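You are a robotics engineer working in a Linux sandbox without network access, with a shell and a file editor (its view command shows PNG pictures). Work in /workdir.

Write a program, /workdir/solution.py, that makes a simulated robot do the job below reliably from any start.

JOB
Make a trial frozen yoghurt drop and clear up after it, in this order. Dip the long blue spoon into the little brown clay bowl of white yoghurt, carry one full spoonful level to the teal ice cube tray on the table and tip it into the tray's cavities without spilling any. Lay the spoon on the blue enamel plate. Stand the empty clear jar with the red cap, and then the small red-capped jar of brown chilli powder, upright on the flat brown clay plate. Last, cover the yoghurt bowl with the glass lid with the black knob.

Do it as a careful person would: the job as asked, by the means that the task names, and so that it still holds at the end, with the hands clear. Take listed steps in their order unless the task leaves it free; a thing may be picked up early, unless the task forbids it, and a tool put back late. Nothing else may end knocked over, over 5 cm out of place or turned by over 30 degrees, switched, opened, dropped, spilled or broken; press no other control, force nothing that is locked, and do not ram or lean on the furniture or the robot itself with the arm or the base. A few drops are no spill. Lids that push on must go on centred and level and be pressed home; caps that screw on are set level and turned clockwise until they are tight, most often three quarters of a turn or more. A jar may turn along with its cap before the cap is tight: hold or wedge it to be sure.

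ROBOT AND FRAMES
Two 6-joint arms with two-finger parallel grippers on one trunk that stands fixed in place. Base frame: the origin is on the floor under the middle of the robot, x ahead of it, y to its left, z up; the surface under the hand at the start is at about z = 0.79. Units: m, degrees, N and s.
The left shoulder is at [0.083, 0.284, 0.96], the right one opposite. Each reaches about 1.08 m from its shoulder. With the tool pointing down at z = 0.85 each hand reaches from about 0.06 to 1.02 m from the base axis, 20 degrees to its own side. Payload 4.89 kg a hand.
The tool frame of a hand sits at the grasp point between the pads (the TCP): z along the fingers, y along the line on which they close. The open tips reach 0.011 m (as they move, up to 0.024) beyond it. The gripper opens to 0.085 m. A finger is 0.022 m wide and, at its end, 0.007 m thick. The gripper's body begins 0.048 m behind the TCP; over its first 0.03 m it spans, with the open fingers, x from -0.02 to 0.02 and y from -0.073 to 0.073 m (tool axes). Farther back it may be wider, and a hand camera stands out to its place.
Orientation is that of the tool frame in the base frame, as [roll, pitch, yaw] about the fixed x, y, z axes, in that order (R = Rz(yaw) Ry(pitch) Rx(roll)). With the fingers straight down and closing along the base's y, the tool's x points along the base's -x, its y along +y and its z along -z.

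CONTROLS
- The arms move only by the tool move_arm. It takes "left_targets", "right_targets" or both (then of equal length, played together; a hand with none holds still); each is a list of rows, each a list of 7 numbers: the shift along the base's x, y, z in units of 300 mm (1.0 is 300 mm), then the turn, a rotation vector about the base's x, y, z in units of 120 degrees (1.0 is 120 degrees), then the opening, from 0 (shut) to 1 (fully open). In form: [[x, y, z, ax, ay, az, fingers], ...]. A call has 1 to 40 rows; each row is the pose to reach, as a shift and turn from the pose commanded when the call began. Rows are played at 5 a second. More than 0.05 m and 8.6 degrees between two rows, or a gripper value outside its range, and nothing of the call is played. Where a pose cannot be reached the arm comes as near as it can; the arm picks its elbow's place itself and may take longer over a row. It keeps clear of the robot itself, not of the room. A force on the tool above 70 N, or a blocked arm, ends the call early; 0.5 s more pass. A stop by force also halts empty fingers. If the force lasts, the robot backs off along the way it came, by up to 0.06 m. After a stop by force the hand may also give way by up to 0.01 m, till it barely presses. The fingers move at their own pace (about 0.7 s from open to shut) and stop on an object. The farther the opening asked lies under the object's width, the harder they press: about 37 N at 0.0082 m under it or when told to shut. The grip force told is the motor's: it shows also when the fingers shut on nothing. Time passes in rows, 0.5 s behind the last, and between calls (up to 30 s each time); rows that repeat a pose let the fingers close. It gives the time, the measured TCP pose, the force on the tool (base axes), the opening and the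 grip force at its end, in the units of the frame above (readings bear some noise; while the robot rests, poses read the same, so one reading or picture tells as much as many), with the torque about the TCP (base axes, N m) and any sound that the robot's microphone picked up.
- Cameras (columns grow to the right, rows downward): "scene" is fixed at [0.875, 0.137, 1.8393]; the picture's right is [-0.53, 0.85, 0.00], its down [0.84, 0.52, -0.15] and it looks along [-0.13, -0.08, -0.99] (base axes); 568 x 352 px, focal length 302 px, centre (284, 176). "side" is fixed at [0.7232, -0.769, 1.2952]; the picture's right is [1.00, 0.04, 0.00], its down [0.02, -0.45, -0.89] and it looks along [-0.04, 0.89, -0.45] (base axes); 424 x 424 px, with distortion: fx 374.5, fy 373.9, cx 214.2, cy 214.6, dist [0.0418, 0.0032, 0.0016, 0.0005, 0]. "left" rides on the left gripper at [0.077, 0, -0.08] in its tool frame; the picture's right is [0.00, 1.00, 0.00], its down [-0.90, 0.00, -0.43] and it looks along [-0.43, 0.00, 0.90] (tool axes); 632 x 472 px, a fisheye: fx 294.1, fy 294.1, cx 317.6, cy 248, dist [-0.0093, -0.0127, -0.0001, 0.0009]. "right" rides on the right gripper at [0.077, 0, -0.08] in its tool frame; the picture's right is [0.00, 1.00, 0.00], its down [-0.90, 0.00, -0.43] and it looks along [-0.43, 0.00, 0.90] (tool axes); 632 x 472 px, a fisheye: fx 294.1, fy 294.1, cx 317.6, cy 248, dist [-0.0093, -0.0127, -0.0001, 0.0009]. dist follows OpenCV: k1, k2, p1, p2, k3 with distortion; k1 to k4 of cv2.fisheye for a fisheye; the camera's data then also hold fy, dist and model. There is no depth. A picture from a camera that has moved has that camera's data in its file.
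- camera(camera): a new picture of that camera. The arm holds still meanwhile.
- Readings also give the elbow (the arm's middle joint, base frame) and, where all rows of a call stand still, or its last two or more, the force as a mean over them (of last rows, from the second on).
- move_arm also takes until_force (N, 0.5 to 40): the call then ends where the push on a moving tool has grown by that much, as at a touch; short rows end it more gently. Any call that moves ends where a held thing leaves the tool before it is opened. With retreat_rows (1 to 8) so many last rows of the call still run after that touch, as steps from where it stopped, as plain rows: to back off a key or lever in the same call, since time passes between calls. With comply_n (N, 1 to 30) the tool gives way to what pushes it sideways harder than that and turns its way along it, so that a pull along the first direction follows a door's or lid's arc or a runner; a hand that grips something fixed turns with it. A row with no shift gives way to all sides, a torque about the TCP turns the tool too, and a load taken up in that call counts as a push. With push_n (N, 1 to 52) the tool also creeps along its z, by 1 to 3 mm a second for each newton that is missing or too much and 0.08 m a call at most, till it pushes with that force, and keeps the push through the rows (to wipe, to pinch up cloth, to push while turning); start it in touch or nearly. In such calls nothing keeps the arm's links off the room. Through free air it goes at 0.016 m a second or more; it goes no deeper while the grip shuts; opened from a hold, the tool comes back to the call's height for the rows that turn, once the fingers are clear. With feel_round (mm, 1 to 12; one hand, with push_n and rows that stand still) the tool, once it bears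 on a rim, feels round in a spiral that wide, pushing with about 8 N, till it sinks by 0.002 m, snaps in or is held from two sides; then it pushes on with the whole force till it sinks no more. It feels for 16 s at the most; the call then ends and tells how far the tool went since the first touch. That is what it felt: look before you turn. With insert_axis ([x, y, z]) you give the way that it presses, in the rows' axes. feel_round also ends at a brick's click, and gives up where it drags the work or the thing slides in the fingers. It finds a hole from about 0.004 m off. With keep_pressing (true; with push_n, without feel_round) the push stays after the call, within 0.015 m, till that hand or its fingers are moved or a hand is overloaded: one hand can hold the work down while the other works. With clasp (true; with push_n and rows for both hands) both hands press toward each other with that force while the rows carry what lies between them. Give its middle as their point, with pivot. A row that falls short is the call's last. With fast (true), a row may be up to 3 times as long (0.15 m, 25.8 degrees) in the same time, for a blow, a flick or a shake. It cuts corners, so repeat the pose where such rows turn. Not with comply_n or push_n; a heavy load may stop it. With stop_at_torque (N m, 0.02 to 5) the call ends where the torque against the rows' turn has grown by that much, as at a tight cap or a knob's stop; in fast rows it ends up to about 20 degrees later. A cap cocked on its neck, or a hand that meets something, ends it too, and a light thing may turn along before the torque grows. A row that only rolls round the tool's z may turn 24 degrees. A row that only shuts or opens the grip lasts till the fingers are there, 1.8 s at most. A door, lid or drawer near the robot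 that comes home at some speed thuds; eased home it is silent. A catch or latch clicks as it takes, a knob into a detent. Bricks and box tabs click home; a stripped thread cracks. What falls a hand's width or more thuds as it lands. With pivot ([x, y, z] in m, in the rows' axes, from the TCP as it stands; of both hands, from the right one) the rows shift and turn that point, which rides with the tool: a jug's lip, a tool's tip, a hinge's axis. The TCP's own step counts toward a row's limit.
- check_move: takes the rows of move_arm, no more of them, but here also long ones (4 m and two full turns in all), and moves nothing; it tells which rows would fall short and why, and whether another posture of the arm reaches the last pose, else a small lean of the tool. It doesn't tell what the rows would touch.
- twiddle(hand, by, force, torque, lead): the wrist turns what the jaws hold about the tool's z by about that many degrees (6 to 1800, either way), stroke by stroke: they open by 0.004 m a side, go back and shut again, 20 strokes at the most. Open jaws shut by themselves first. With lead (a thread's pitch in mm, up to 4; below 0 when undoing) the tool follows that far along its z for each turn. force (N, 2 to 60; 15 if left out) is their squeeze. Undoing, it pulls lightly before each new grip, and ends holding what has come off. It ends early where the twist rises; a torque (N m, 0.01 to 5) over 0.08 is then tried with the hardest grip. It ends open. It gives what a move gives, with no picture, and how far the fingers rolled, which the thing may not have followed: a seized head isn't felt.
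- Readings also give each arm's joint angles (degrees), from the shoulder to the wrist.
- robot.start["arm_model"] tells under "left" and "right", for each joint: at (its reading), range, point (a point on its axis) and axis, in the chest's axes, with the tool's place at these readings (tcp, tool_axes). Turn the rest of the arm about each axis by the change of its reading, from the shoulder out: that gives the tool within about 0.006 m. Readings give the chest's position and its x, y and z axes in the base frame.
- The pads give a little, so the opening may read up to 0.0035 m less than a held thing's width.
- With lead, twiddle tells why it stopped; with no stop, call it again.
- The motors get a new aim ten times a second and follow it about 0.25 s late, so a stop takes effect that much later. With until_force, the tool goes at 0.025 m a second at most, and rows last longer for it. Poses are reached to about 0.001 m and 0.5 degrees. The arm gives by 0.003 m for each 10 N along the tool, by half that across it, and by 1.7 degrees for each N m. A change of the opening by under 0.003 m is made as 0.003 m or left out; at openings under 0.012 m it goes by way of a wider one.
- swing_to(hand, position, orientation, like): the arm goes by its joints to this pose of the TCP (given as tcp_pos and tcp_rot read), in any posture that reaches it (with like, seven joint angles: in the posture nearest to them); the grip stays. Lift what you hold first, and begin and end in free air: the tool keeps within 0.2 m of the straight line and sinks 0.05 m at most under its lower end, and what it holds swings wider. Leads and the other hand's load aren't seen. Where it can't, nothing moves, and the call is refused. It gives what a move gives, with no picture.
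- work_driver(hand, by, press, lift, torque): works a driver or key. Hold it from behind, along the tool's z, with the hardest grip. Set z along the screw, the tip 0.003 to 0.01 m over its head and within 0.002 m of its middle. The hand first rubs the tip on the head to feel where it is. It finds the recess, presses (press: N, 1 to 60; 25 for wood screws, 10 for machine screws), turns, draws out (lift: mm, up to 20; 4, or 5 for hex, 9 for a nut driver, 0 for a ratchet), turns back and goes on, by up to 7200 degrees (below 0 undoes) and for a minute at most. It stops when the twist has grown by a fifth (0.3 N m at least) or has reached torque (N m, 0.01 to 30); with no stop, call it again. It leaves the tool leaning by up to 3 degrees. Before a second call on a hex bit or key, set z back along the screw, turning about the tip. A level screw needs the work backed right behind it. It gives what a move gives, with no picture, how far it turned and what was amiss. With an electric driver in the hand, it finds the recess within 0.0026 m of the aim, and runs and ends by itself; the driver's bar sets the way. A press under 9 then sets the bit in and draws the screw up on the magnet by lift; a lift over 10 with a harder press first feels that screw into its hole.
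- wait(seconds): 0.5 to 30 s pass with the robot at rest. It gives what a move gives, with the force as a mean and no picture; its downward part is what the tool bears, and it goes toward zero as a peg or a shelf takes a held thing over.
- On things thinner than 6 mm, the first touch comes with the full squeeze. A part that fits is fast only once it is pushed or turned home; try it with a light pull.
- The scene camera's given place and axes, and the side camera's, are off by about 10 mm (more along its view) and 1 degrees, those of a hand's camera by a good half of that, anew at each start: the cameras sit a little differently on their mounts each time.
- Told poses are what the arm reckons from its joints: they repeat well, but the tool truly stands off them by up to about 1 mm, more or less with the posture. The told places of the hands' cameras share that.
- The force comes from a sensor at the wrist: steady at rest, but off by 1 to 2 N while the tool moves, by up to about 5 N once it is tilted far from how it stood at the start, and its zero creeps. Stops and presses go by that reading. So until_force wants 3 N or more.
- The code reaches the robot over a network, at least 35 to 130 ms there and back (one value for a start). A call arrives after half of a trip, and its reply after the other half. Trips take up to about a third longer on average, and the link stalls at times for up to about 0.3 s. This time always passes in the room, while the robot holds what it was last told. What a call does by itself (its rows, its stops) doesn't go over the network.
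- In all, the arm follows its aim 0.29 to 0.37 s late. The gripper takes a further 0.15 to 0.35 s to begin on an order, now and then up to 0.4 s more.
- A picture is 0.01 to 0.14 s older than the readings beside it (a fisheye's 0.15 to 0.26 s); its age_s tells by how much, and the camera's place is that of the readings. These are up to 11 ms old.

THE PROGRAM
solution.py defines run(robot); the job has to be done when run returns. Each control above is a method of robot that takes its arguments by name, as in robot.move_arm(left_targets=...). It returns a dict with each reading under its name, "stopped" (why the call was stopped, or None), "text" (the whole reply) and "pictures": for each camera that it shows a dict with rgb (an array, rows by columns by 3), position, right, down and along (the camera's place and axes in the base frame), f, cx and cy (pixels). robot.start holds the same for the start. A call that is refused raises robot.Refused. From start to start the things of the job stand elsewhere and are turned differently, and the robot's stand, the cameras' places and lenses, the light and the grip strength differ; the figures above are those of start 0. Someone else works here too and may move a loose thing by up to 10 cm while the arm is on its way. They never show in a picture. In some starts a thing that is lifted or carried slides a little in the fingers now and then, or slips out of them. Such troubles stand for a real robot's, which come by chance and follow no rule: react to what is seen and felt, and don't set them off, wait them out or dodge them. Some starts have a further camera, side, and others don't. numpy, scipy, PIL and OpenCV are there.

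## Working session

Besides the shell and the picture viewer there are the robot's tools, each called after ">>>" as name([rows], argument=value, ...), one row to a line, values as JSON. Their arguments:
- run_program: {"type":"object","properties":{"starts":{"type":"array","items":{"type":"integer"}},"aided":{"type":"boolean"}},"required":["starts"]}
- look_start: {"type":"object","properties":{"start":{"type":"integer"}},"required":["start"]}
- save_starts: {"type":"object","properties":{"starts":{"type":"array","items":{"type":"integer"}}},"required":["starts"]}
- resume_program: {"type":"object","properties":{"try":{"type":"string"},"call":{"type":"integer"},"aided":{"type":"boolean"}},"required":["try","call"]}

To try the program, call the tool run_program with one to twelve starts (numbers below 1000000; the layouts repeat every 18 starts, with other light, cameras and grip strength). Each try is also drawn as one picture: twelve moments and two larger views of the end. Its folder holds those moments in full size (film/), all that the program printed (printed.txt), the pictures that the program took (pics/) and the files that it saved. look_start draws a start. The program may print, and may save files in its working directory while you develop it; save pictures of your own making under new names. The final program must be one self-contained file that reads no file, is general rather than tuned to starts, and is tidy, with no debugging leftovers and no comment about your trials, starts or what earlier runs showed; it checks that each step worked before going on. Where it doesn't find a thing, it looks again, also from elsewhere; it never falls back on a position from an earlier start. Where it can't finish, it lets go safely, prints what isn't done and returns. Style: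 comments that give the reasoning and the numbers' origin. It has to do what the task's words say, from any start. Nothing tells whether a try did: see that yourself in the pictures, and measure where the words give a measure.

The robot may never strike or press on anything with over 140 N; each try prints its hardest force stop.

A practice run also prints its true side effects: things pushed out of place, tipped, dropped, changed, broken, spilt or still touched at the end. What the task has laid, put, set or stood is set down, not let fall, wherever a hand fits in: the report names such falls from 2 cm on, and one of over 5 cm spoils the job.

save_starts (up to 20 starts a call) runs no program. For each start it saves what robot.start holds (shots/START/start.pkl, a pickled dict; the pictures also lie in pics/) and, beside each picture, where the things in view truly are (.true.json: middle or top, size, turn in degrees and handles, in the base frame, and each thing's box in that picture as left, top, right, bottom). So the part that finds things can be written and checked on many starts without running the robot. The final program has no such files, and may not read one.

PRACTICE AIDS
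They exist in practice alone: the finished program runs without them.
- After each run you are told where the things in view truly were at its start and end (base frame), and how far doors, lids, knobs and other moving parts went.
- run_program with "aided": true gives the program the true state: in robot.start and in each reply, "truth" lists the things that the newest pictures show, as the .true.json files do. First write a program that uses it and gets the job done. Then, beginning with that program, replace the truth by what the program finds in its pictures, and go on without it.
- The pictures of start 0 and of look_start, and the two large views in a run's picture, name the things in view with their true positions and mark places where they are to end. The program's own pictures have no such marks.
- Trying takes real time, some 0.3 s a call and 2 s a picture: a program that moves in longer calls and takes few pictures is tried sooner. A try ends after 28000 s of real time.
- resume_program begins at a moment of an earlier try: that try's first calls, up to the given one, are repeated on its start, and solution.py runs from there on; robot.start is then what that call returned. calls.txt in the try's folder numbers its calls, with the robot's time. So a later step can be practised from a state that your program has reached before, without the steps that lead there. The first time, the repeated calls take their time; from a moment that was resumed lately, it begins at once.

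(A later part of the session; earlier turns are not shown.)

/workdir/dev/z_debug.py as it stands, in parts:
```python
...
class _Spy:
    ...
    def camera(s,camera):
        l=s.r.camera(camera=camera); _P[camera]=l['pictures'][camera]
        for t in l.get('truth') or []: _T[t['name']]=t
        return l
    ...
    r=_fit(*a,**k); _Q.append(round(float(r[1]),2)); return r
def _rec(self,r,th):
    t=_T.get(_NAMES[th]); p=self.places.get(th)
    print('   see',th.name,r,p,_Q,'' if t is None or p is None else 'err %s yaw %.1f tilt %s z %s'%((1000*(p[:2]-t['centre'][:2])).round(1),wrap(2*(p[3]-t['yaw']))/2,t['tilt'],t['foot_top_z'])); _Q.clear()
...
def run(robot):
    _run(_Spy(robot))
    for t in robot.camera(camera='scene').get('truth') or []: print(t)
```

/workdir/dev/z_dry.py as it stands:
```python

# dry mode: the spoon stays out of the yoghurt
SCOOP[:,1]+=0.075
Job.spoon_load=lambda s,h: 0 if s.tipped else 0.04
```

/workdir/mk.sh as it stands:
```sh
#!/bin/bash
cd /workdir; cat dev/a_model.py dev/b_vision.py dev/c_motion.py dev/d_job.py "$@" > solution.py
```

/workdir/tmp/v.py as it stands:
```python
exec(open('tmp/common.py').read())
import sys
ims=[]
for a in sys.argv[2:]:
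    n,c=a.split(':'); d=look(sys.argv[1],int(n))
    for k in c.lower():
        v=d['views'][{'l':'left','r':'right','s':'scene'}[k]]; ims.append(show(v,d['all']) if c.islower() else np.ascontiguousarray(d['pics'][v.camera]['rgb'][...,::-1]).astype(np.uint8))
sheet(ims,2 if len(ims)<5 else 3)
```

>>> run_program(starts=[0,1,2,4], aided=true)

```text
start 0: the program crashed; ended at 41 s after 27 calls; force stops 0; side effects: none; picture: runs/021_start0/film.png
truly, at the start (base frame, m): enamel spoon middle [0.72, -0.139, 0.793], turned -90.0 degrees; nut bowl middle [0.7, 0.078, 0.811], turned -90.0 degrees; ice cube tray middle [0.72, 0.32, 0.806], turned 0.0 degrees; enamel plate middle [0.918, -0.037, 0.801], turned 89.0 degrees; small jar middle [0.88, -0.24, 0.854], turned -90.0 degrees; clay plate middle [0.97, 0.2, 0.801], turned -90.0 degrees; chilli powder jar middle [0.97, 0.39, 0.844], turned -90.0 degrees; slow cooker lid middle [0.424, 0.063, 0.821], turned -119.0 degrees; small jar cap middle [0.88, -0.24, 0.929], turned -90.0 degrees; chilli powder jar cap middle [0.97, 0.39, 0.909], turned -90.0 degrees
truly, at the end (base frame, m): enamel spoon middle [0.72, -0.139, 0.793], turned -90.0 degrees; nut bowl middle [0.7, 0.078, 0.811], turned -90.0 degrees; ice cube tray middle [0.72, 0.32, 0.806], turned 0.0 degrees; enamel plate middle [0.918, -0.037, 0.801], turned 89.0 degrees; small jar middle [0.88, -0.24, 0.854], turned -90.0 degrees; clay plate middle [0.97, 0.2, 0.801], turned -90.0 degrees; chilli powder jar middle [0.97, 0.39, 0.844], turned -90.0 degrees; slow cooker lid middle [0.424, 0.063, 0.821], turned -119.0 degrees
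0 tilt 0 z [0.79, 0.831]
   see ice cube tray True [ 0.7224  0.3185  0.79   -0.0101  0.    ] [0.92, 0.57, 0.57] err [ 2.4 -1.5] yaw -0.0 tilt 0 z [0.79, 0.822]
   see enamel plate True [ 0.9206 -0.0372  0.79    0.      0.    ] [0.98, 0.98, 0.98] err [ 2.6 -0.2] yaw -89.0 tilt 0 z [0.79, 0.811]
   see clay plate True [0.9737 0.2001 0.79   0.     0.    ] [0.86, 0.85, 0.65] err [3.7 0.1] yaw -90.0 tilt 0 z [0.79, 0.811]
   see empty jar True [ 0.881  -0.2422  0.79    0.      0.    ] [1.0, 0.29] err [ 1.  -2.2] yaw -90.0 tilt 0 z [0.79, 0.919]
   see chilli jar True [0.9705 0.3927 0.79   0.     0.    ] [1.0, 0.29] err [0.5 2.7] yaw -90.0 tilt 0 z [0.79, 0.899]
   see glass lid True [ 0.4234  0.0611  0.79   50.      0.    ] [0.67, 0.97, 0.39] err [-0.6 -1.9] yaw -11.0 tilt 0 z [0.79, 0.853]
mounts {'left': array([-0.0001,  0.0007, -0.0069, -0.0061,  0.0077, -0.0073]), 'right': array([-0.0004, -0.002 ,  0.0075,  0.0004,  0.0054,  0.0097]), 'scene': array([ 0.009 , -0.0064,  0.0114, -0.0108,  0.0066, -0.0179])} cloth [ 0.24 -0.45] [1.245 0.6  ]
fetch spoon
pick spoon
 look 7
Traceback (most recent call last):
  File "solution.py", line 1290, in run
    _run(_Spy(robot))
    ~~~~^^^^^^^^^^^^^
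  File "solution.py", line 1240, in run
    if not job.attempt(name, step):
           ~~~~~~~~~~~^^^^^^^^^^^^
  File "solution.py", line 1222, in attempt
    step()
    ~~~~^^
  File "solution.py", line 1148, in make_drop
    hand = self.fetch(SPOON, self.can_make_drop)
  File "solution.py", line 1267, in g
    r=f(self,*a,**k)
  File "solution.py", line 967, in fetch
    hand = next((h for h, hold in self.holds.items() if hold.thing is thing), None) or self.pick(thing, serves)
                                                                                       ~~~~~~~~~^^^^^^^^^^^^^^^
  File "solution.py", line 1267, in g
    r=f(self,*a,**k)
  File "solution.py", line 886, in pick
    self.find(thing)
    ~~~~~~~~~^^^^^^^
  File "solution.py", line 827, in find
    self.glance()
    ~~~~~~~~~~~^^
  File "solution.py", line 820, in glance
    self.recognise(jar, SURE)
    ~~~~~~~~~~~~~~^^^^^^^^^^^
  File "solution.py", line 1268, in g
    if after: after(self,r,*a)
              ~~~~~^^^^^^^^^^^
TypeError: _rec() takes 3 positional arguments but 4 were given

start 1: the program crashed; ended at 39 s after 27 calls; force stops 0; side effects: none; picture: runs/021_start1/film.png
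truly, at the start (base frame, m): enamel spoon middle [0.67, -0.239, 0.793], turned -90.0 degrees; nut bowl middle [0.695, 0.045, 0.811], turned 160.0 degrees; ice cube tray middle [0.67, 0.22, 0.806], turned 0.0 degrees; enamel plate middle [0.92, -0.14, 0.801], turned -90.0 degrees; small jar middle [0.83, -0.34, 0.854], turned -90.0 degrees; clay plate middle [0.92, 0.1, 0.801], turned -90.0 degrees; chilli powder jar middle [0.92, 0.29, 0.844], turned -90.0 degrees; slow cooker lid middle [0.396, -0.008, 0.821], turned 150.0 degrees; chilli powder jar cap middle [0.92, 0.29, 0.909], turned -90.0 degrees; small jar cap middle [0.83, -0.34, 0.929], turned -90.0 degrees
truly, at the end (base frame, m): enamel spoon middle [0.67, -0.239, 0.793], turned -90.0 degrees; nut bowl middle [0.695, 0.045, 0.811], turned 160.0 degrees; ice cube tray middle [0.67, 0.22, 0.806], turned 0.0 degrees; enamel plate middle [0.92, -0.14, 0.801], turned -90.0 degrees; small jar middle [0.83, -0.34, 0.854], turned -90.0 degrees; clay plate middle [0.92, 0.1, 0.801], turned -90.0 degrees; chilli powder jar middle [0.92, 0.29, 0.844], turned -90.0 degrees; slow cooker lid middle [0.396, -0.008, 0.821], turned 150.0 degrees
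0 z [0.79, 0.831]
   see ice cube tray True [ 0.6707  0.2203  0.79   -0.0968  0.    ] [0.93, 0.67, 0.6] err [0.7 0.3] yaw -0.1 tilt 0 z [0.79, 0.822]
   see enamel plate True [ 0.9224 -0.1407  0.79    0.      0.    ] [0.99, 0.99, 0.99] err [ 2.4 -0.7] yaw -90.0 tilt 0 z [0.79, 0.811]
   see clay plate True [0.9211 0.0997 0.79   0.     0.    ] [0.87, 0.87, 0.87] err [ 1.1 -0.3] yaw -90.0 tilt 0 z [0.79, 0.811]
   see empty jar True [ 0.8308 -0.3422  0.79    0.      0.    ] [1.0, 0.31] err [ 0.8 -2.2] yaw -90.0 tilt 0 z [0.79, 0.919]
   see chilli jar True [0.9211 0.2923 0.79   0.     0.    ] [0.83, 0.43] err [1.1 2.3] yaw -90.0 tilt 0 z [0.79, 0.899]
   see glass lid True [  0.3954  -0.0088   0.79   130.       0.    ] [0.93, 0.26, 0.15] err [-0.6 -0.8] yaw -20.0 tilt 0 z [0.79, 0.853]
mounts {'left': array([-0.0019,  0.0016,  0.0057,  0.0118,  0.0088,  0.0074]), 'right': array([ 0.0009,  0.0059, -0.0058, -0.0019, -0.0026,  0.0044]), 'scene': array([-0.0126, -0.0067, -0.0153,  0.005 ,  0.0113,  0.0165])} cloth [ 0.205 -0.55 ] [1.245 0.5  ]
fetch spoon
pick spoon
 look 7
Traceback (most recent call last):
  File "solution.py", line 1290, in run
    _run(_Spy(robot))
    ~~~~^^^^^^^^^^^^^
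  File "solution.py", line 1240, in run
    if not job.attempt(name, step):
           ~~~~~~~~~~~^^^^^^^^^^^^
  File "solution.py", line 1222, in attempt
    step()
    ~~~~^^
  File "solution.py", line 1148, in make_drop
    hand = self.fetch(SPOON, self.can_make_drop)
  File "solution.py", line 1267, in g
    r=f(self,*a,**k)
  File "solution.py", line 967, in fetch
    hand = next((h for h, hold in self.holds.items() if hold.thing is thing), None) or self.pick(thing, serves)
                                                                                       ~~~~~~~~~^^^^^^^^^^^^^^^
  File "solution.py", line 1267, in g
    r=f(self,*a,**k)
  File "solution.py", line 886, in pick
    self.find(thing)
    ~~~~~~~~~^^^^^^^
  File "solution.py", line 827, in find
    self.glance()
    ~~~~~~~~~~~^^
  File "solution.py", line 820, in glance
    self.recognise(jar, SURE)
    ~~~~~~~~~~~~~~^^^^^^^^^^^
  File "solution.py", line 1268, in g
    if after: after(self,r,*a)
              ~~~~~^^^^^^^^^^^
TypeError: _rec() takes 3 positional arguments but 4 were given

start 2: the program crashed; ended at 41 s after 27 calls; force stops 0; side effects: none; picture: runs/021_start2/film.png
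truly, at the start (base frame, m): enamel spoon middle [0.677, -0.1, 0.793], turned 172.0 degrees; nut bowl middle [0.685, 0.1, 0.811], turned 51.0 degrees; ice cube tray middle [0.72, 0.32, 0.806], turned 0.0 degrees; enamel plate middle [0.97, -0.04, 0.801], turned -90.0 degrees; small jar middle [0.88, -0.24, 0.854], turned -90.0 degrees; clay plate middle [0.97, 0.2, 0.801], turned -90.0 degrees; chilli powder jar middle [0.97, 0.39, 0.844], turned -90.0 degrees; slow cooker lid middle [0.452, 0.192, 0.821], turned 2.0 degrees; small jar cap middle [0.88, -0.24, 0.929], turned -90.0 degrees; chilli powder jar cap middle [0.97, 0.39, 0.909], turned -90.0 degrees
truly, at the end (base frame, m): enamel spoon middle [0.677, -0.1, 0.793], turned 172.0 degrees; nut bowl middle [0.685, 0.1, 0.811], turned 51.0 degrees; ice cube tray middle [0.72, 0.32, 0.806], turned 0.0 degrees; enamel plate middle [0.97, -0.04, 0.801], turned -90.0 degrees; small jar middle [0.88, -0.24, 0.854], turned -90.0 degrees; clay plate middle [0.97, 0.2, 0.801], turned -90.0 degrees; chilli powder jar middle [0.97, 0.39, 0.844], turned -90.0 degrees; slow cooker lid middle [0.452, 0.192, 0.821], turned 2.0 degrees
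 tilt 0 z [0.79, 0.831]
   see ice cube tray True [0.724  0.3198 0.79   0.2091 0.    ] [0.93, 0.6, 0.58] err [ 4.  -0.2] yaw 0.2 tilt 0 z [0.79, 0.822]
   see enamel plate True [ 0.9743 -0.0404  0.79    0.      0.    ] [0.88, 0.87, 0.88] err [ 4.3 -0.4] yaw -90.0 tilt 0 z [0.79, 0.811]
   see clay plate True [0.9751 0.1999 0.79   0.     0.    ] [0.83, 0.83, 0.83] err [ 5.1 -0.1] yaw -90.0 tilt 0 z [0.79, 0.811]
   see empty jar True [ 0.8831 -0.2425  0.79    0.      0.    ] [1.0, 0.32] err [ 3.1 -2.5] yaw -90.0 tilt 0 z [0.79, 0.919]
   see chilli jar True [0.9726 0.3917 0.79   0.     0.    ] [1.0, 0.46] err [2.6 1.7] yaw -90.0 tilt 0 z [0.79, 0.899]
   see glass lid True [  0.4519   0.1912   0.79   170.       0.    ] [1.0, 0.19, 0.41] err [-0.1 -0.8] yaw -12.0 tilt 0 z [0.79, 0.853]
mounts {'left': array([-0.0027,  0.0013,  0.0013, -0.0024, -0.0014, -0.0015]), 'right': array([ 0.004 ,  0.0013, -0.0075,  0.0007,  0.0022, -0.0037]), 'scene': array([-0.0059, -0.0002, -0.0089, -0.0063,  0.0032,  0.002 ])} cloth [ 0.255 -0.45 ] [1.245 0.605]
fetch spoon
pick spoon
 look 7
Traceback (most recent call last):
  File "solution.py", line 1290, in run
    _run(_Spy(robot))
    ~~~~^^^^^^^^^^^^^
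  File "solution.py", line 1240, in run
    if not job.attempt(name, step):
           ~~~~~~~~~~~^^^^^^^^^^^^
  File "solution.py", line 1222, in attempt
    step()
    ~~~~^^
  File "solution.py", line 1148, in make_drop
    hand = self.fetch(SPOON, self.can_make_drop)
  File "solution.py", line 1267, in g
    r=f(self,*a,**k)
  File "solution.py", line 967, in fetch
    hand = next((h for h, hold in self.holds.items() if hold.thing is thing), None) or self.pick(thing, serves)
                                                                                       ~~~~~~~~~^^^^^^^^^^^^^^^
  File "solution.py", line 1267, in g
    r=f(self,*a,**k)
  File "solution.py", line 886, in pick
    self.find(thing)
    ~~~~~~~~~^^^^^^^
  File "solution.py", line 827, in find
    self.glance()
    ~~~~~~~~~~~^^
  File "solution.py", line 820, in glance
    self.recognise(jar, SURE)
    ~~~~~~~~~~~~~~^^^^^^^^^^^
  File "solution.py", line 1268, in g
    if after: after(self,r,*a)
              ~~~~~^^^^^^^^^^^
TypeError: _rec() takes 3 positional arguments but 4 were given

start 4: the program crashed; ended at 40 s after 27 calls; force stops 0; side effects: none; picture: runs/021_start4/film.png
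truly, at the start (base frame, m): enamel spoon middle [0.635, -0.041, 0.793], turned -174.0 degrees; nut bowl middle [0.67, 0.165, 0.811], turned -31.0 degrees; ice cube tray middle [0.67, 0.37, 0.806], turned 0.0 degrees; enamel plate middle [1.013, 0.011, 0.801], turned -89.0 degrees; small jar middle [0.83, -0.19, 0.854], turned -90.0 degrees; clay plate middle [0.92, 0.25, 0.801], turned -90.0 degrees; chilli powder jar middle [0.92, 0.44, 0.844], turned -90.0 degrees; slow cooker lid middle [0.368, 0.265, 0.821], turned -63.0 degrees; small jar cap middle [0.83, -0.19, 0.929], turned -90.0 degrees
truly, at the end (base frame, m): enamel spoon middle [0.635, -0.041, 0.793], turned -174.0 degrees; nut bowl middle [0.67, 0.165, 0.811], turned -31.0 degrees; ice cube tray middle [0.67, 0.37, 0.806], turned 0.0 degrees; enamel plate middle [1.013, 0.011, 0.801], turned -89.0 degrees; small jar middle [0.83, -0.19, 0.854], turned -90.0 degrees; clay plate middle [0.92, 0.25, 0.801], turned -90.0 degrees; chilli powder jar middle [0.92, 0.44, 0.844], turned -90.0 degrees; slow cooker lid middle [0.368, 0.265, 0.821], turned -63.0 degrees
31]
   see ice cube tray True [ 0.6721  0.3684  0.79   -0.3241  0.    ] [0.97, 0.6, 0.63] err [ 2.1 -1.6] yaw -0.3 tilt 0 z [0.79, 0.822]
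   see enamel plate True [1.0124 0.0103 0.79   0.     0.    ] [0.72, 0.71, 0.71, 0.72, 0.71, 0.71] err [-0.6 -0.7] yaw 89.0 tilt 0 z [0.79, 0.811]
   see clay plate True [0.9205 0.2481 0.79   0.     0.    ] [0.84, 0.83, 0.84] err [ 0.5 -1.9] yaw -90.0 tilt 0 z [0.79, 0.811]
   see empty jar True [ 0.8295 -0.189   0.79    0.      0.    ] [1.0, 0.26] err [-0.5  1. ] yaw -90.0 tilt 0 z [0.79, 0.919]
   see chilli jar True [0.9213 0.4396 0.79   0.     0.    ] [0.95, 0.32] err [ 1.3 -0.4] yaw -90.0 tilt 0 z [0.79, 0.899]
   see glass lid True [  0.3687   0.266    0.79   100.       0.    ] [0.85, 0.53, 0.24] err [0.7 1. ] yaw -17.0 tilt 0 z [0.79, 0.853]
mounts {'left': array([-0.0016, -0.0029, -0.0017, -0.0075,  0.0021,  0.0065]), 'right': array([ 0.0005, -0.0045,  0.0032, -0.0002,  0.0106, -0.0034]), 'scene': array([ 0.0015, -0.0058,  0.0143,  0.0237,  0.0001, -0.0005])} cloth [ 0.205 -0.395] [1.245 0.645]
fetch spoon
pick spoon
 look 7
Traceback (most recent call last):
  File "solution.py", line 1290, in run
    _run(_Spy(robot))
    ~~~~^^^^^^^^^^^^^
  File "solution.py", line 1240, in run
    if not job.attempt(name, step):
           ~~~~~~~~~~~^^^^^^^^^^^^
  File "solution.py", line 1222, in attempt
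    step()
    ~~~~^^
  File "solution.py", line 1148, in make_drop
    hand = self.fetch(SPOON, self.can_make_drop)
  File "solution.py", line 1267, in g
    r=f(self,*a,**k)
  File "solution.py", line 967, in fetch
    hand = next((h for h, hold in self.holds.items() if hold.thing is thing), None) or self.pick(thing, serves)
                                                                                       ~~~~~~~~~^^^^^^^^^^^^^^^
  File "solution.py", line 1267, in g
    r=f(self,*a,**k)
  File "solution.py", line 886, in pick
    self.find(thing)
    ~~~~~~~~~^^^^^^^
  File "solution.py", line 827, in find
    self.glance()
    ~~~~~~~~~~~^^
  File "solution.py", line 820, in glance
    self.recognise(jar, SURE)
    ~~~~~~~~~~~~~~^^^^^^^^^^^
  File "solution.py", line 1268, in g
    if after: after(self,r,*a)
              ~~~~~^^^^^^^^^^^
TypeError: _rec() takes 3 positional arguments but 4 were given
```

```bash
cd /workdir; python - <<'E'
s=open('dev/z_debug.py').read()
s=s.replace("def _rec(self,r,th):","def _rec(self,r,th,*a):\n    if a and r and len(_Q)==1: return _Q.clear()")
s=s.replace("_T={};","import builtins\n_LOG=open('log.txt','w')\ndef print(*a):\n    builtins.print(*a,file=_LOG,flush=True)\n    if str(a[0])[:3] in ('Tro','Not','The'): builtins.print(*a)\n_T={};")
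s=s.replace("    for t in robot.camera(camera='scene').get('truth') or []: print(t)","    T=robot.camera(camera='scene').get('truth') or []\n    for t in T: print(t)\n    builtins.print('tilts',{t['name']:t['tilt'] for t in T if t['tilt']})")
open('dev/z_debug.py','w').write(s)
E
./mk.sh dev/z_debug.py dev/z_dry.py; ls -l --time-style=full-iso runs/021*/v00[17].pkl | awk '{print $7,$9}'
```

```text
09:12:24.715290132 runs/021_start0/v001.pkl
09:13:37.849814361 runs/021_start0/v007.pkl
09:12:23.401252024 runs/021_start1/v001.pkl
09:13:31.123626518 runs/021_start1/v007.pkl
09:12:24.633074400 runs/021_start2/v001.pkl
09:13:38.694082629 runs/021_start2/v007.pkl
09:12:24.085640724 runs/021_start4/v001.pkl
09:13:38.920423966 runs/021_start4/v007.pkl
```

>>> run_program(starts=[0,1], aided=true)

```text
start 0: the program ran to its end; ended at 368 s after 340 calls; force stops 0; side effects: slow cooker lid is still touched; picture: runs/022_start0/film.png
truly, at the start (base frame, m): enamel spoon middle [0.72, -0.139, 0.793], turned -90.0 degrees; nut bowl middle [0.7, 0.078, 0.811], turned -90.0 degrees; ice cube tray middle [0.72, 0.32, 0.806], turned 0.0 degrees; enamel plate middle [0.918, -0.037, 0.801], turned 89.0 degrees; small jar middle [0.88, -0.24, 0.854], turned -90.0 degrees; clay plate middle [0.97, 0.2, 0.801], turned -90.0 degrees; chilli powder jar middle [0.97, 0.39, 0.844], turned -90.0 degrees; slow cooker lid middle [0.424, 0.063, 0.821], turned -119.0 degrees; small jar cap middle [0.88, -0.24, 0.929], turned -90.0 degrees; chilli powder jar cap middle [0.97, 0.39, 0.909], turned -90.0 degrees
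truly, at the end (base frame, m): enamel spoon middle [0.892, -0.008, 0.814], turned -45.0 degrees; nut bowl middle [0.7, 0.078, 0.811], turned -90.0 degrees; ice cube tray middle [0.72, 0.32, 0.806], turned 0.0 degrees; enamel plate middle [0.918, -0.038, 0.801], turned 90.0 degrees; small jar middle [0.998, 0.194, 0.858], turned -60.0 degrees; clay plate middle [0.97, 0.2, 0.801], turned -90.0 degrees; chilli powder jar middle [0.932, 0.21, 0.848], turned -100.0 degrees; slow cooker lid middle [0.393, -0.158, 0.891], turned -134.0 degrees; chilli powder jar cap middle [0.932, 0.21, 0.913], turned -100.0 degrees; small jar cap middle [0.998, 0.194, 0.933], turned -60.0 degrees
Trouble while trying to cover the bowl with the lid: the yoghurt bowl does not stay in place.
Trouble while trying to cover the bowl with the lid: the yoghurt bowl does not stay in place.
Trouble while trying to cover the bowl with the lid: the yoghurt bowl does not stay in place.
Not done: cover the bowl with the lid; take the hands away.
tilts {'enamel spoon': 1}

start 1: the program ran to its end; ended at 355 s after 341 calls; force stops 0; side effects: slow cooker lid is still touched; picture: runs/022_start1/film.png
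truly, at the start (base frame, m): enamel spoon middle [0.67, -0.239, 0.793], turned -90.0 degrees; nut bowl middle [0.695, 0.045, 0.811], turned 160.0 degrees; ice cube tray middle [0.67, 0.22, 0.806], turned 0.0 degrees; enamel plate middle [0.92, -0.14, 0.801], turned -90.0 degrees; small jar middle [0.83, -0.34, 0.854], turned -90.0 degrees; clay plate middle [0.92, 0.1, 0.801], turned -90.0 degrees; chilli powder jar middle [0.92, 0.29, 0.844], turned -90.0 degrees; slow cooker lid middle [0.396, -0.008, 0.821], turned 150.0 degrees; chilli powder jar cap middle [0.92, 0.29, 0.909], turned -90.0 degrees; small jar cap middle [0.83, -0.34, 0.929], turned -90.0 degrees
truly, at the end (base frame, m): enamel spoon middle [0.889, -0.12, 0.815], turned -35.0 degrees; nut bowl middle [0.695, 0.045, 0.811], turned 160.0 degrees; ice cube tray middle [0.67, 0.22, 0.806], turned 0.0 degrees; enamel plate middle [0.92, -0.14, 0.801], turned -90.0 degrees; small jar middle [0.947, 0.089, 0.858], turned -70.0 degrees; clay plate middle [0.92, 0.1, 0.801], turned -90.0 degrees; chilli powder jar middle [0.883, 0.108, 0.848], turned -99.0 degrees; slow cooker lid middle [0.284, 0.036, 0.885], turned 135.0 degrees; small jar cap middle [0.947, 0.089, 0.933], turned -70.0 degrees; chilli powder jar cap middle [0.883, 0.108, 0.913], turned -99.0 degrees
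Trouble while trying to cover the bowl with the lid: the yoghurt bowl does not stay in place.
Trouble while trying to cover the bowl with the lid: the yoghurt bowl does not stay in place.
Trouble while trying to cover the bowl with the lid: the yoghurt bowl does not stay in place.
Not done: cover the bowl with the lid; take the hands away.
tilts {'enamel spoon': 2}
```

```bash
cd /workdir; awk '/put left enamel/{p=1} p' runs/022_start0/log.txt | cut -c1-170 | sed 's/0\.     0\.    //; s/stopped in row.*/STOP/' | head -125
```

```text
put left enamel plate
  t 115.6 left 24 [0.822, 0.0612, 0.8735] [-179.7, -0.7, 134.9] F [0.3, -0.6, -1.3] T [0.15, 0.11, -0.01] w 0.0182 37.0 
 look 17
   see enamel plate True [ 0.9206 -0.0376  0.79    0.      0.    ] [0.91] err [ 2.6 -0.6] yaw -89.0 tilt 0 z [0.79, 0.811]
  t 118.2 left 1 [0.8214, 0.0612, 0.8584] [179.9, -0.2, 134.9] F [0.4, -0.6, -0.9] T [0.16, 0.13, 0.01] w 0.0182 36.9 
  t 120.0 left 5 [0.8216, 0.0617, 0.8423] [179.9, -0.4, 134.9] F [0.6, -0.6, -0.9] T [0.14, 0.14, 0.0] w 0.0182 36.9 
  t 122.3 left 16 [0.8213, 0.0619, 0.8351] [-179.9, -0.3, 134.9] F [0.7, -0.7, -0.3] T [0.17, 0.18, -0.02] w 0.0182 36.8 STOP
let_go left
  t 124.1 left 2 [0.8214, 0.0618, 0.835] [180.0, -0.8, 135.4] F [0.1, -0.4, -0.7] T [0.07, 0.03, -0.02] w 0.0448 0.0 
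  t 125.9 left 5 [0.821, 0.0618, 0.9047] [-179.9, -0.3, 134.9] F [0.0, 0.3, -0.6] T [-0.04, 0.0, -0.03] w 0.0448 0.1 
 look 18
   see spoon True [  0.8926  -0.0084   0.8117 -44.4127   0.    ] [0.96] err [ 0.6 -0.4] yaw 0.6 tilt 1 z [0.809, 0.82]
 look 19
   see clay plate True [0.9711 0.2002 0.79   ] [0.85] err [1.1 0.2] yaw -90.0 tilt 0 z [0.79, 0.811]
fetch empty jar
pick empty jar
 look 20
   see empty jar True [ 0.881  -0.2429  0.79    0.      0.    ] [1.0] err [ 1.  -2.9] yaw -90.0 tilt 0 z [0.79, 0.919]
  t 133.8 left 11 [0.8433, -0.2115, 0.9726] [179.8, 44.9, 139.6] F [-1.3, 0.1, -2.0] T [-0.17, -0.3, 0.02] w 0.0847 0.0 
 look 21
   see empty jar True [ 0.8802 -0.2419  0.79    0.      0.    ] [1.0] err [ 0.2 -1.9] yaw -90.0 tilt 0 z [0.79, 0.919]
close_on left
  t 136.4 left 1 [0.8507, -0.2167, 0.962] [180.0, 45.2, 139.8] F [-1.5, 0.5, -1.9] T [-0.22, -0.31, 0.01] w 0.0847 0.1 
  t 139.6 left 12 [0.8799, -0.2418, 0.9229] [-179.9, 45.1, 139.8] F [-1.2, 0.1, -2.2] T [-0.19, -0.31, 0.0] w 0.0847 0.0 
 look 22
   see empty jar True [ 0.8789 -0.2411  0.79    0.      0.    ] [0.98] err [-1.1 -1.1] yaw -90.0 tilt 0 z [0.79, 0.919]
  t 143.8 left 2 [0.88, -0.2415, 0.9234] [-179.9, 45.1, 139.9] F [-1.5, 0.3, -1.9] T [-0.17, -0.31, 0.02] w 0.0631 37.2 
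  t 145.4 left 4 [0.8805, -0.2416, 0.9628] [-179.9, 45.1, 139.8] F [-1.4, -0.5, -3.6] T [-0.12, -0.33, 0.04] w 0.0631 36.8 
put left clay plate
  t 151.1 left 24 [0.9992, 0.1928, 0.97] [179.9, 45.0, 169.7] F [-0.1, 0.4, -4.1] T [-0.13, -0.33, -0.11] w 0.0631 36.2 
 look 23
   see clay plate True [0.97   0.1995 0.79   ] [0.74, 0.75, 0.51, 0.37, 0.76, 0.36, 0.2] err [-0.  -0.5] yaw -90.0 tilt 0 z [0.79, 0.811]
  t 153.9 left 1 [0.9995, 0.193, 0.9556] [179.9, 45.0, 169.7] F [0.9, 0.1, -4.0] T [-0.09, -0.22, -0.06] w 0.0631 35.9 
  t 155.7 left 5 [0.9984, 0.1921, 0.9375] [179.9, 45.0, 169.7] F [0.8, 0.3, -3.1] T [-0.11, -0.15, -0.09] w 0.0631 36.7 
  t 158.6 left 16 [0.9986, 0.1932, 0.9276] [179.9, 45.1, 169.8] F [0.2, 0.0, -1.6] T [-0.13, -0.28, -0.05] w 0.0631 36.6 STOP
let_go left
  t 160.2 left 2 [0.9986, 0.1932, 0.9276] [179.9, 45.1, 169.8] F [0.0, -0.4, -2.2] T [-0.05, -0.27, -0.02] w 0.0851 0.1 
  t 162.0 left 5 [0.9499, 0.2012, 0.9763] [179.9, 45.1, 169.8] F [0.5, -0.6, -1.8] T [-0.01, -0.16, -0.03] w 0.0851 0.1 
 look 24
   see empty jar True [ 0.998   0.1935  0.7946 30.1297  0.    ] [0.84] err [ 0.  -0.5] yaw -89.9 tilt 0 z [0.794, 0.923]
   see clay plate True [0.9695 0.1995 0.79   ] [0.64, 0.64, 0.64, 0.08, 0.63, 0.63, 0.07] err [-0.5 -0.5] yaw -90.0 tilt 0 z [0.79, 0.811]
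 look 25
   see empty jar True [0.998  0.1936 0.7946 ] [0.79, 0.81, 0.26] err [ 0.  -0.4] yaw 60.0 tilt 0 z [0.794, 0.923]
   see clay plate True [0.9694 0.1996 0.79   ] [0.62, 0.62, 0.62, 0.08, 0.62, 0.63, 0.13] err [-0.6 -0.4] yaw -90.0 tilt 0 z [0.79, 0.811]
fetch chilli jar
pick chilli jar
 look 26
   see empty jar False [0.998  0.1936 0.7946 ] [0.79, 0.79, 0.24, 0.19, 0.0] err [ 0.  -0.4] yaw 60.0 tilt 0 z [0.794, 0.923]
   see chilli jar True [0.9701 0.3918 0.79   ] [1.0] err [0.1 1.8] yaw -90.0 tilt 0 z [0.79, 0.899]
  t 169.7 left 7 [0.9516, 0.3923, 0.9713] [-179.8, 14.9, -179.9] F [0.6, -0.1, -1.3] T [0.01, 0.02, 0.01] w 0.0703 0.1 
 look 27
   see chilli jar True [0.9704 0.3888 0.79   ] [0.77, 0.22, 0.25, 0.77, 0.22] err [ 0.4 -1.2] yaw -90.0 tilt 0 z [0.79, 0.899]
close_on left
  t 172.5 left 1 [0.9562, 0.3885, 0.9562] [-179.8, 14.9, -179.9] F [0.1, -0.1, -1.3] T [0.01, -0.04, -0.01] w 0.0703 0.1 
  t 175.7 left 12 [0.9709, 0.3889, 0.9029] [-179.8, 14.9, -179.9] F [0.1, -0.1, -1.5] T [-0.01, -0.06, 0.0] w 0.0703 0.1 
 look 28
   see chilli jar True [0.971  0.3889 0.79   ] [0.58, 0.26, 0.24, 0.0, 0.25] err [ 1.  -1.1] yaw -90.0 tilt 0 z [0.79, 0.899]
  t 179.7 left 2 [0.9706, 0.3889, 0.9033] [-179.9, 15.2, -179.9] F [1.3, 0.4, 1.6] T [-0.02, 0.08, -0.01] w 0.0456 36.6 
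  t 181.3 left 4 [0.9705, 0.3885, 0.9423] [179.7, 14.9, 180.0] F [0.1, -0.5, -2.4] T [0.06, -0.04, -0.02] w 0.0456 36.8 
put left clay plate
  t 184.2 left 9 [0.9321, 0.2102, 0.9504] [179.9, 15.1, 169.8] F [0.2, 0.0, -2.2] T [0.0, 0.0, -0.03] w 0.0456 36.6 
 look 29
   see empty jar False [0.9983 0.1918 0.7946 ] [0.71, 0.7, 0.0] err [ 0.3 -2.2] yaw 60.0 tilt 0 z [0.794, 0.923]
   see clay plate True [0.9697 0.1996 0.79   ] [0.72, 0.72, 0.72, 0.74, 0.72, 0.72, 0.09] err [-0.3 -0.4] yaw -90.0 tilt 0 z [0.79, 0.811]
  t 187.1 left 1 [0.9327, 0.2098, 0.9356] [179.9, 15.1, 169.9] F [0.6, -0.1, -2.3] T [0.0, 0.04, -0.01] w 0.0456 36.9 
  t 188.9 left 5 [0.9327, 0.209, 0.9172] [-179.7, 14.7, 170.0] F [-0.1, -0.2, -2.4] T [-0.01, -0.07, 0.0] w 0.0456 36.7 
  t 191.6 left 15 [0.9329, 0.2092, 0.9072] [-179.9, 15.0, 170.3] F [0.6, -0.3, -0.5] T [0.01, -0.01, 0.0] w 0.0456 36.4 STOP
let_go left
  t 193.4 left 2 [0.9329, 0.2092, 0.9072] [-179.9, 15.0, 170.3] F [0.2, 0.1, -1.0] T [-0.03, -0.02, -0.02] w 0.0699 0.0 
  t 195.2 left 5 [0.915, 0.2125, 0.9747] [-179.9, 15.0, 170.3] F [0.8, -0.7, -1.4] T [0.08, 0.05, 0.0] w 0.0699 0.1 
 look 30
   see chilli jar False [ 0.9329  0.2092  0.7942 -9.7745  0.    ] [0.72, 0.31, 0.26, 0.72, 0.19] err [ 0.9 -0.8] yaw -89.8 tilt 0 z [0.794, 0.903]
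   see chilli jar True [ 0.9317  0.2089  0.7942 -9.7745  0.    ] [0.72, 0.31, 0.26, 0.72, 0.19] err [-0.3 -1.1] yaw -89.8 tilt 0 z [0.794, 0.903]
   see clay plate True [0.9696 0.1993 0.79   ] [0.74, 0.74, 0.0, 0.13, 0.74, 0.74, 0.74, 0.74, 0.05] err [-0.4 -0.7] yaw -90.0 tilt 0 z [0.79, 0.811]
 look 31
   see chilli jar False [ 0.9317  0.2089  0.7942 -9.7745  0.    ] [0.67, 0.35, 0.28, 0.67, 0.19] err [-0.3 -1.1] yaw -89.8 tilt 0 z [0.794, 0.903]
   see yoghurt bowl True [0.6999 0.0788 0.79   ] [0.9] err [-0.1  0.8] yaw -90.0 tilt 0 z [0.79, 0.831]
fetch glass lid
pick glass lid
 look 32
   see chilli jar False [ 0.9317  0.2089  0.7942 -9.7745  0.    ] [0.74, 0.31, 0.29, 0.74, 0.19] err [-0.3 -1.1] yaw -89.8 tilt 0 z [0.794, 0.903]
   see glass lid True [ 0.4241  0.061   0.79   50.      0.    ] [1.0] err [ 0.1 -2. ] yaw -11.0 tilt 0 z [0.79, 0.853]
  t 205.6 left 19 [0.4201, 0.5796, 1.0795] [179.6, 0.1, 140.1] F [0.3, -0.4, -0.8] T [0.08, 0.04, 0.0] w 0.0699 0.1 
  t 210.6 right 21 [0.4237, 0.0614, 0.9203] [180.0, 0.0, -129.8] F [0.2, 0.4, 0.9] T [-0.03, 0.04, 0.03] w 0.0699 0.0 
 look 33
   see chilli jar False [ 0.9317  0.2089  0.7942 -9.7745  0.    ] [0.6, 0.61, 0.36] err [-0.3 -1.1] yaw -89.8 tilt 0 z [0.794, 0.903]
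   see glass lid True [ 0.4253  0.0607  0.79   55.      0.    ] [0.99] err [ 1.3 -2.3] yaw -6.0 tilt 0 z [0.79, 0.853]
close_on right
  t 213.4 right 1 [0.4258, 0.0603, 0.9045] [180.0, 0.0, -129.8] F [0.1, 0.8, 0.9] T [-0.08, 0.03, 0.02] w 0.0699 0.1 
  t 216.4 right 11 [0.4252, 0.0607, 0.8502] [180.0, 0.0, -129.8] F [0.4, 0.6, 0.1] T [-0.05, 0.1, 0.02] w 0.0703 0.1 
 look 34
   see chilli jar False [ 0.9317  0.2089  0.7942 -9.7745  0.    ] [0.65, 0.64, 0.38] err [-0.3 -1.1] yaw -89.8 tilt 0 z [0.794, 0.903]
   see glass lid True [ 0.4259  0.0615  0.79   50.      0.    ] [0.92] err [ 1.9 -1.5] yaw -11.0 tilt 0 z [0.79, 0.853]
  t 220.6 right 2 [0.4248, 0.0609, 0.8503] [179.9, 0.0, -129.8] F [-0.8, 1.5, 0.8] T [-0.28, -0.13, 0.0] w 0.0429 35.8 
  t 222.2 right 4 [0.4247, 0.0605, 0.8898] [179.9, 0.0, -129.8] F [0.1, 0.4, -4.2] T [-0.01, 0.06, -0.01] w 0.0429 36.0 
put right yoghurt bowl
  t 225.8 right 14 [0.6999, 0.0787, 0.9197] [-179.9, -0.1, -145.1] F [0.1, 0.3, -4.2] T [-0.04, 0.04, 0.0] w 0.0429 36.1 
 look 35
   see chilli jar False [ 0.9317  0.2089  0.7942 -9.7745  0.    ] [0.65, 0.65, 0.43] err [-0.3 -1.1] yaw -89.8 tilt 0 z [0.794, 0.903]
   see yoghurt bowl False [0.6999 0.0788 0.79   ] [0.0, 0.28, 0.32, 0.18, 0.16, 0.1, 0.3, 0.18, 0.16, 0.0] err [-0.1  0.8] yaw -90.0 tilt 0 z [0.79, 0.831]
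 look 36
   see chilli jar False [ 0.9317  0.2089  0.7942 -9.7745  0.    ] [0.69, 0.71, 0.43] err [-0.3 -1.1] yaw -89.8 tilt 0 z [0.794, 0.903]
   see yoghurt bowl False [0.6999 0.0788 0.79   ] [0.0, 0.3, 0.3, 0.18, 0.16, 0.29, 0.13, 0.18, 0.17, 0.0] err [-0.1  0.8] yaw -90.0 tilt 0 z [0.79, 0.831]
  t 232.8 left 11 [0.4991, 0.2202, 1.0798] [179.8, 0.1, 179.9] F [-0.1, -0.7, -0.9] T [0.07, 0.01, 0.0] w 0.0699 0.2 
 look 37
   see chilli jar False [ 0.9317  0.2089  0.7942 -9.7745  0.    ] [0.71, 0.74, 0.42] err [-0.3 -1.1] yaw -89.8 tilt 0 z [0.794, 0.903]
   see yoghurt bowl False [0.6999 0.0788 0.79   ] [0.0, 0.33, 0.28, 0.18, 0.2, 0.28, 0.22, 0.14, 0.14, 0.2] err [-0.1  0.8] yaw -90.0 tilt 0 z [0.79, 0.831]
  t 237.5 left 9 [0.7805, 0.2501, 1.0601] [-179.8, 9.7, 179.8] F [0.1, -0.5, -0.5] T [0.05, -0.01, 0.01] w 0.0699 0.1 
 look 38
   see chilli jar False [ 0.9317  0.2089  0.7942 -9.7745  0.    ] [0.66, 0.65, 0.39, 0.27, 0.64] err [-0.3 -1.1] yaw -89.8 tilt 0 z [0.794, 0.903]
   see yoghurt bowl True [ 0.3938 -0.1584  0.79    0.      0.    ] [0.0, 0.59, 0.0, 0.16, 0.28, 0.0, 0.24, 0.1, 0.14, 0.0] err [-306.2 -236.4] yaw -90.0 tilt 0 z [0.79, 0
  t 243.8 right 17 [0.3941, -0.1582, 0.9204] [-180.0, 0.1, -144.6] F [0.0, 0.5, -4.1] T [-0.04, 0.03, -0.01] w 0.0429 36.5 
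 look 39
   see chilli jar False [ 0.9317  0.2089  0.7942 -9.7745  0.    ] [0.69, 0.69, 0.38, 0.26, 0.69] err [-0.3 -1.1] yaw -89.8 tilt 0 z [0.794, 0.903]
   see yoghurt bowl True [0.6999 0.0781 0.79   ] [0.0, 1.0, 0.23, 0.33] err [-0.1  0.1] yaw -90.0 tilt 0 z [0.79, 0.831]
 look 40
   see chilli jar False [ 0.9317  0.2089  0.7942 -9.7745  0.    ] [0.62, 0.65, 0.4, 0.25, 0.66] err [-0.3 -1.1] yaw -89.8 tilt 0 z [0.794, 0.903]
   see yoghurt bowl True [0.6999 0.0781 0.79   ] [1.0] err [-0.1  0.1] yaw -90.0 tilt 0 z [0.79, 0.831]
  t 251.6 right 17 [0.6996, 0.0778, 0.9197] [-180.0, -0.1, -144.7] F [0.0, 0.4, -4.2] T [-0.06, 0.02, 0.01] w 0.0429 36.4 
 look 41
   see chilli jar False [ 0.9317  0.2089  0.7942 -9.7745  0.    ] [0.6, 0.6, 0.39, 0.26, 0.6] err [-0.3 -1.1] yaw -89.8 tilt 0 z [0.794, 0.903]
   see yoghurt bowl True [ 0.3946 -0.1602  0.79    0.      0.    ] [0.0, 0.55, 0.11, 0.42, 0.29, 0.0, 0.25, 0.13, 0.14, 0.22] err [-305.4 -238.2] yaw -90.0 tilt 0 z [0.79
 look 42
   see chilli jar False [ 0.9317  0.2089  0.7942 -9.7745  0.    ] [0.61, 0.62, 0.38, 0.27, 0.62] err [-0.3 -1.1] yaw -89.8 tilt 0 z [0.794, 0.903]
   see yoghurt bowl True [ 0.3945 -0.1601  0.79    0.      0.    ] [0.57, 0.59, 0.0, 0.42, 0.0, 0.27, 0.25, 0.13, 0.16, 0.22] err [-305.5 -238.1] yaw -90.0 tilt 0 z [0.79
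```

```bash
cd /workdir; python tmp/v.py 022_start0 35:rs 37:l 28:l 30:l 29:l
```

```text
(no output)
```

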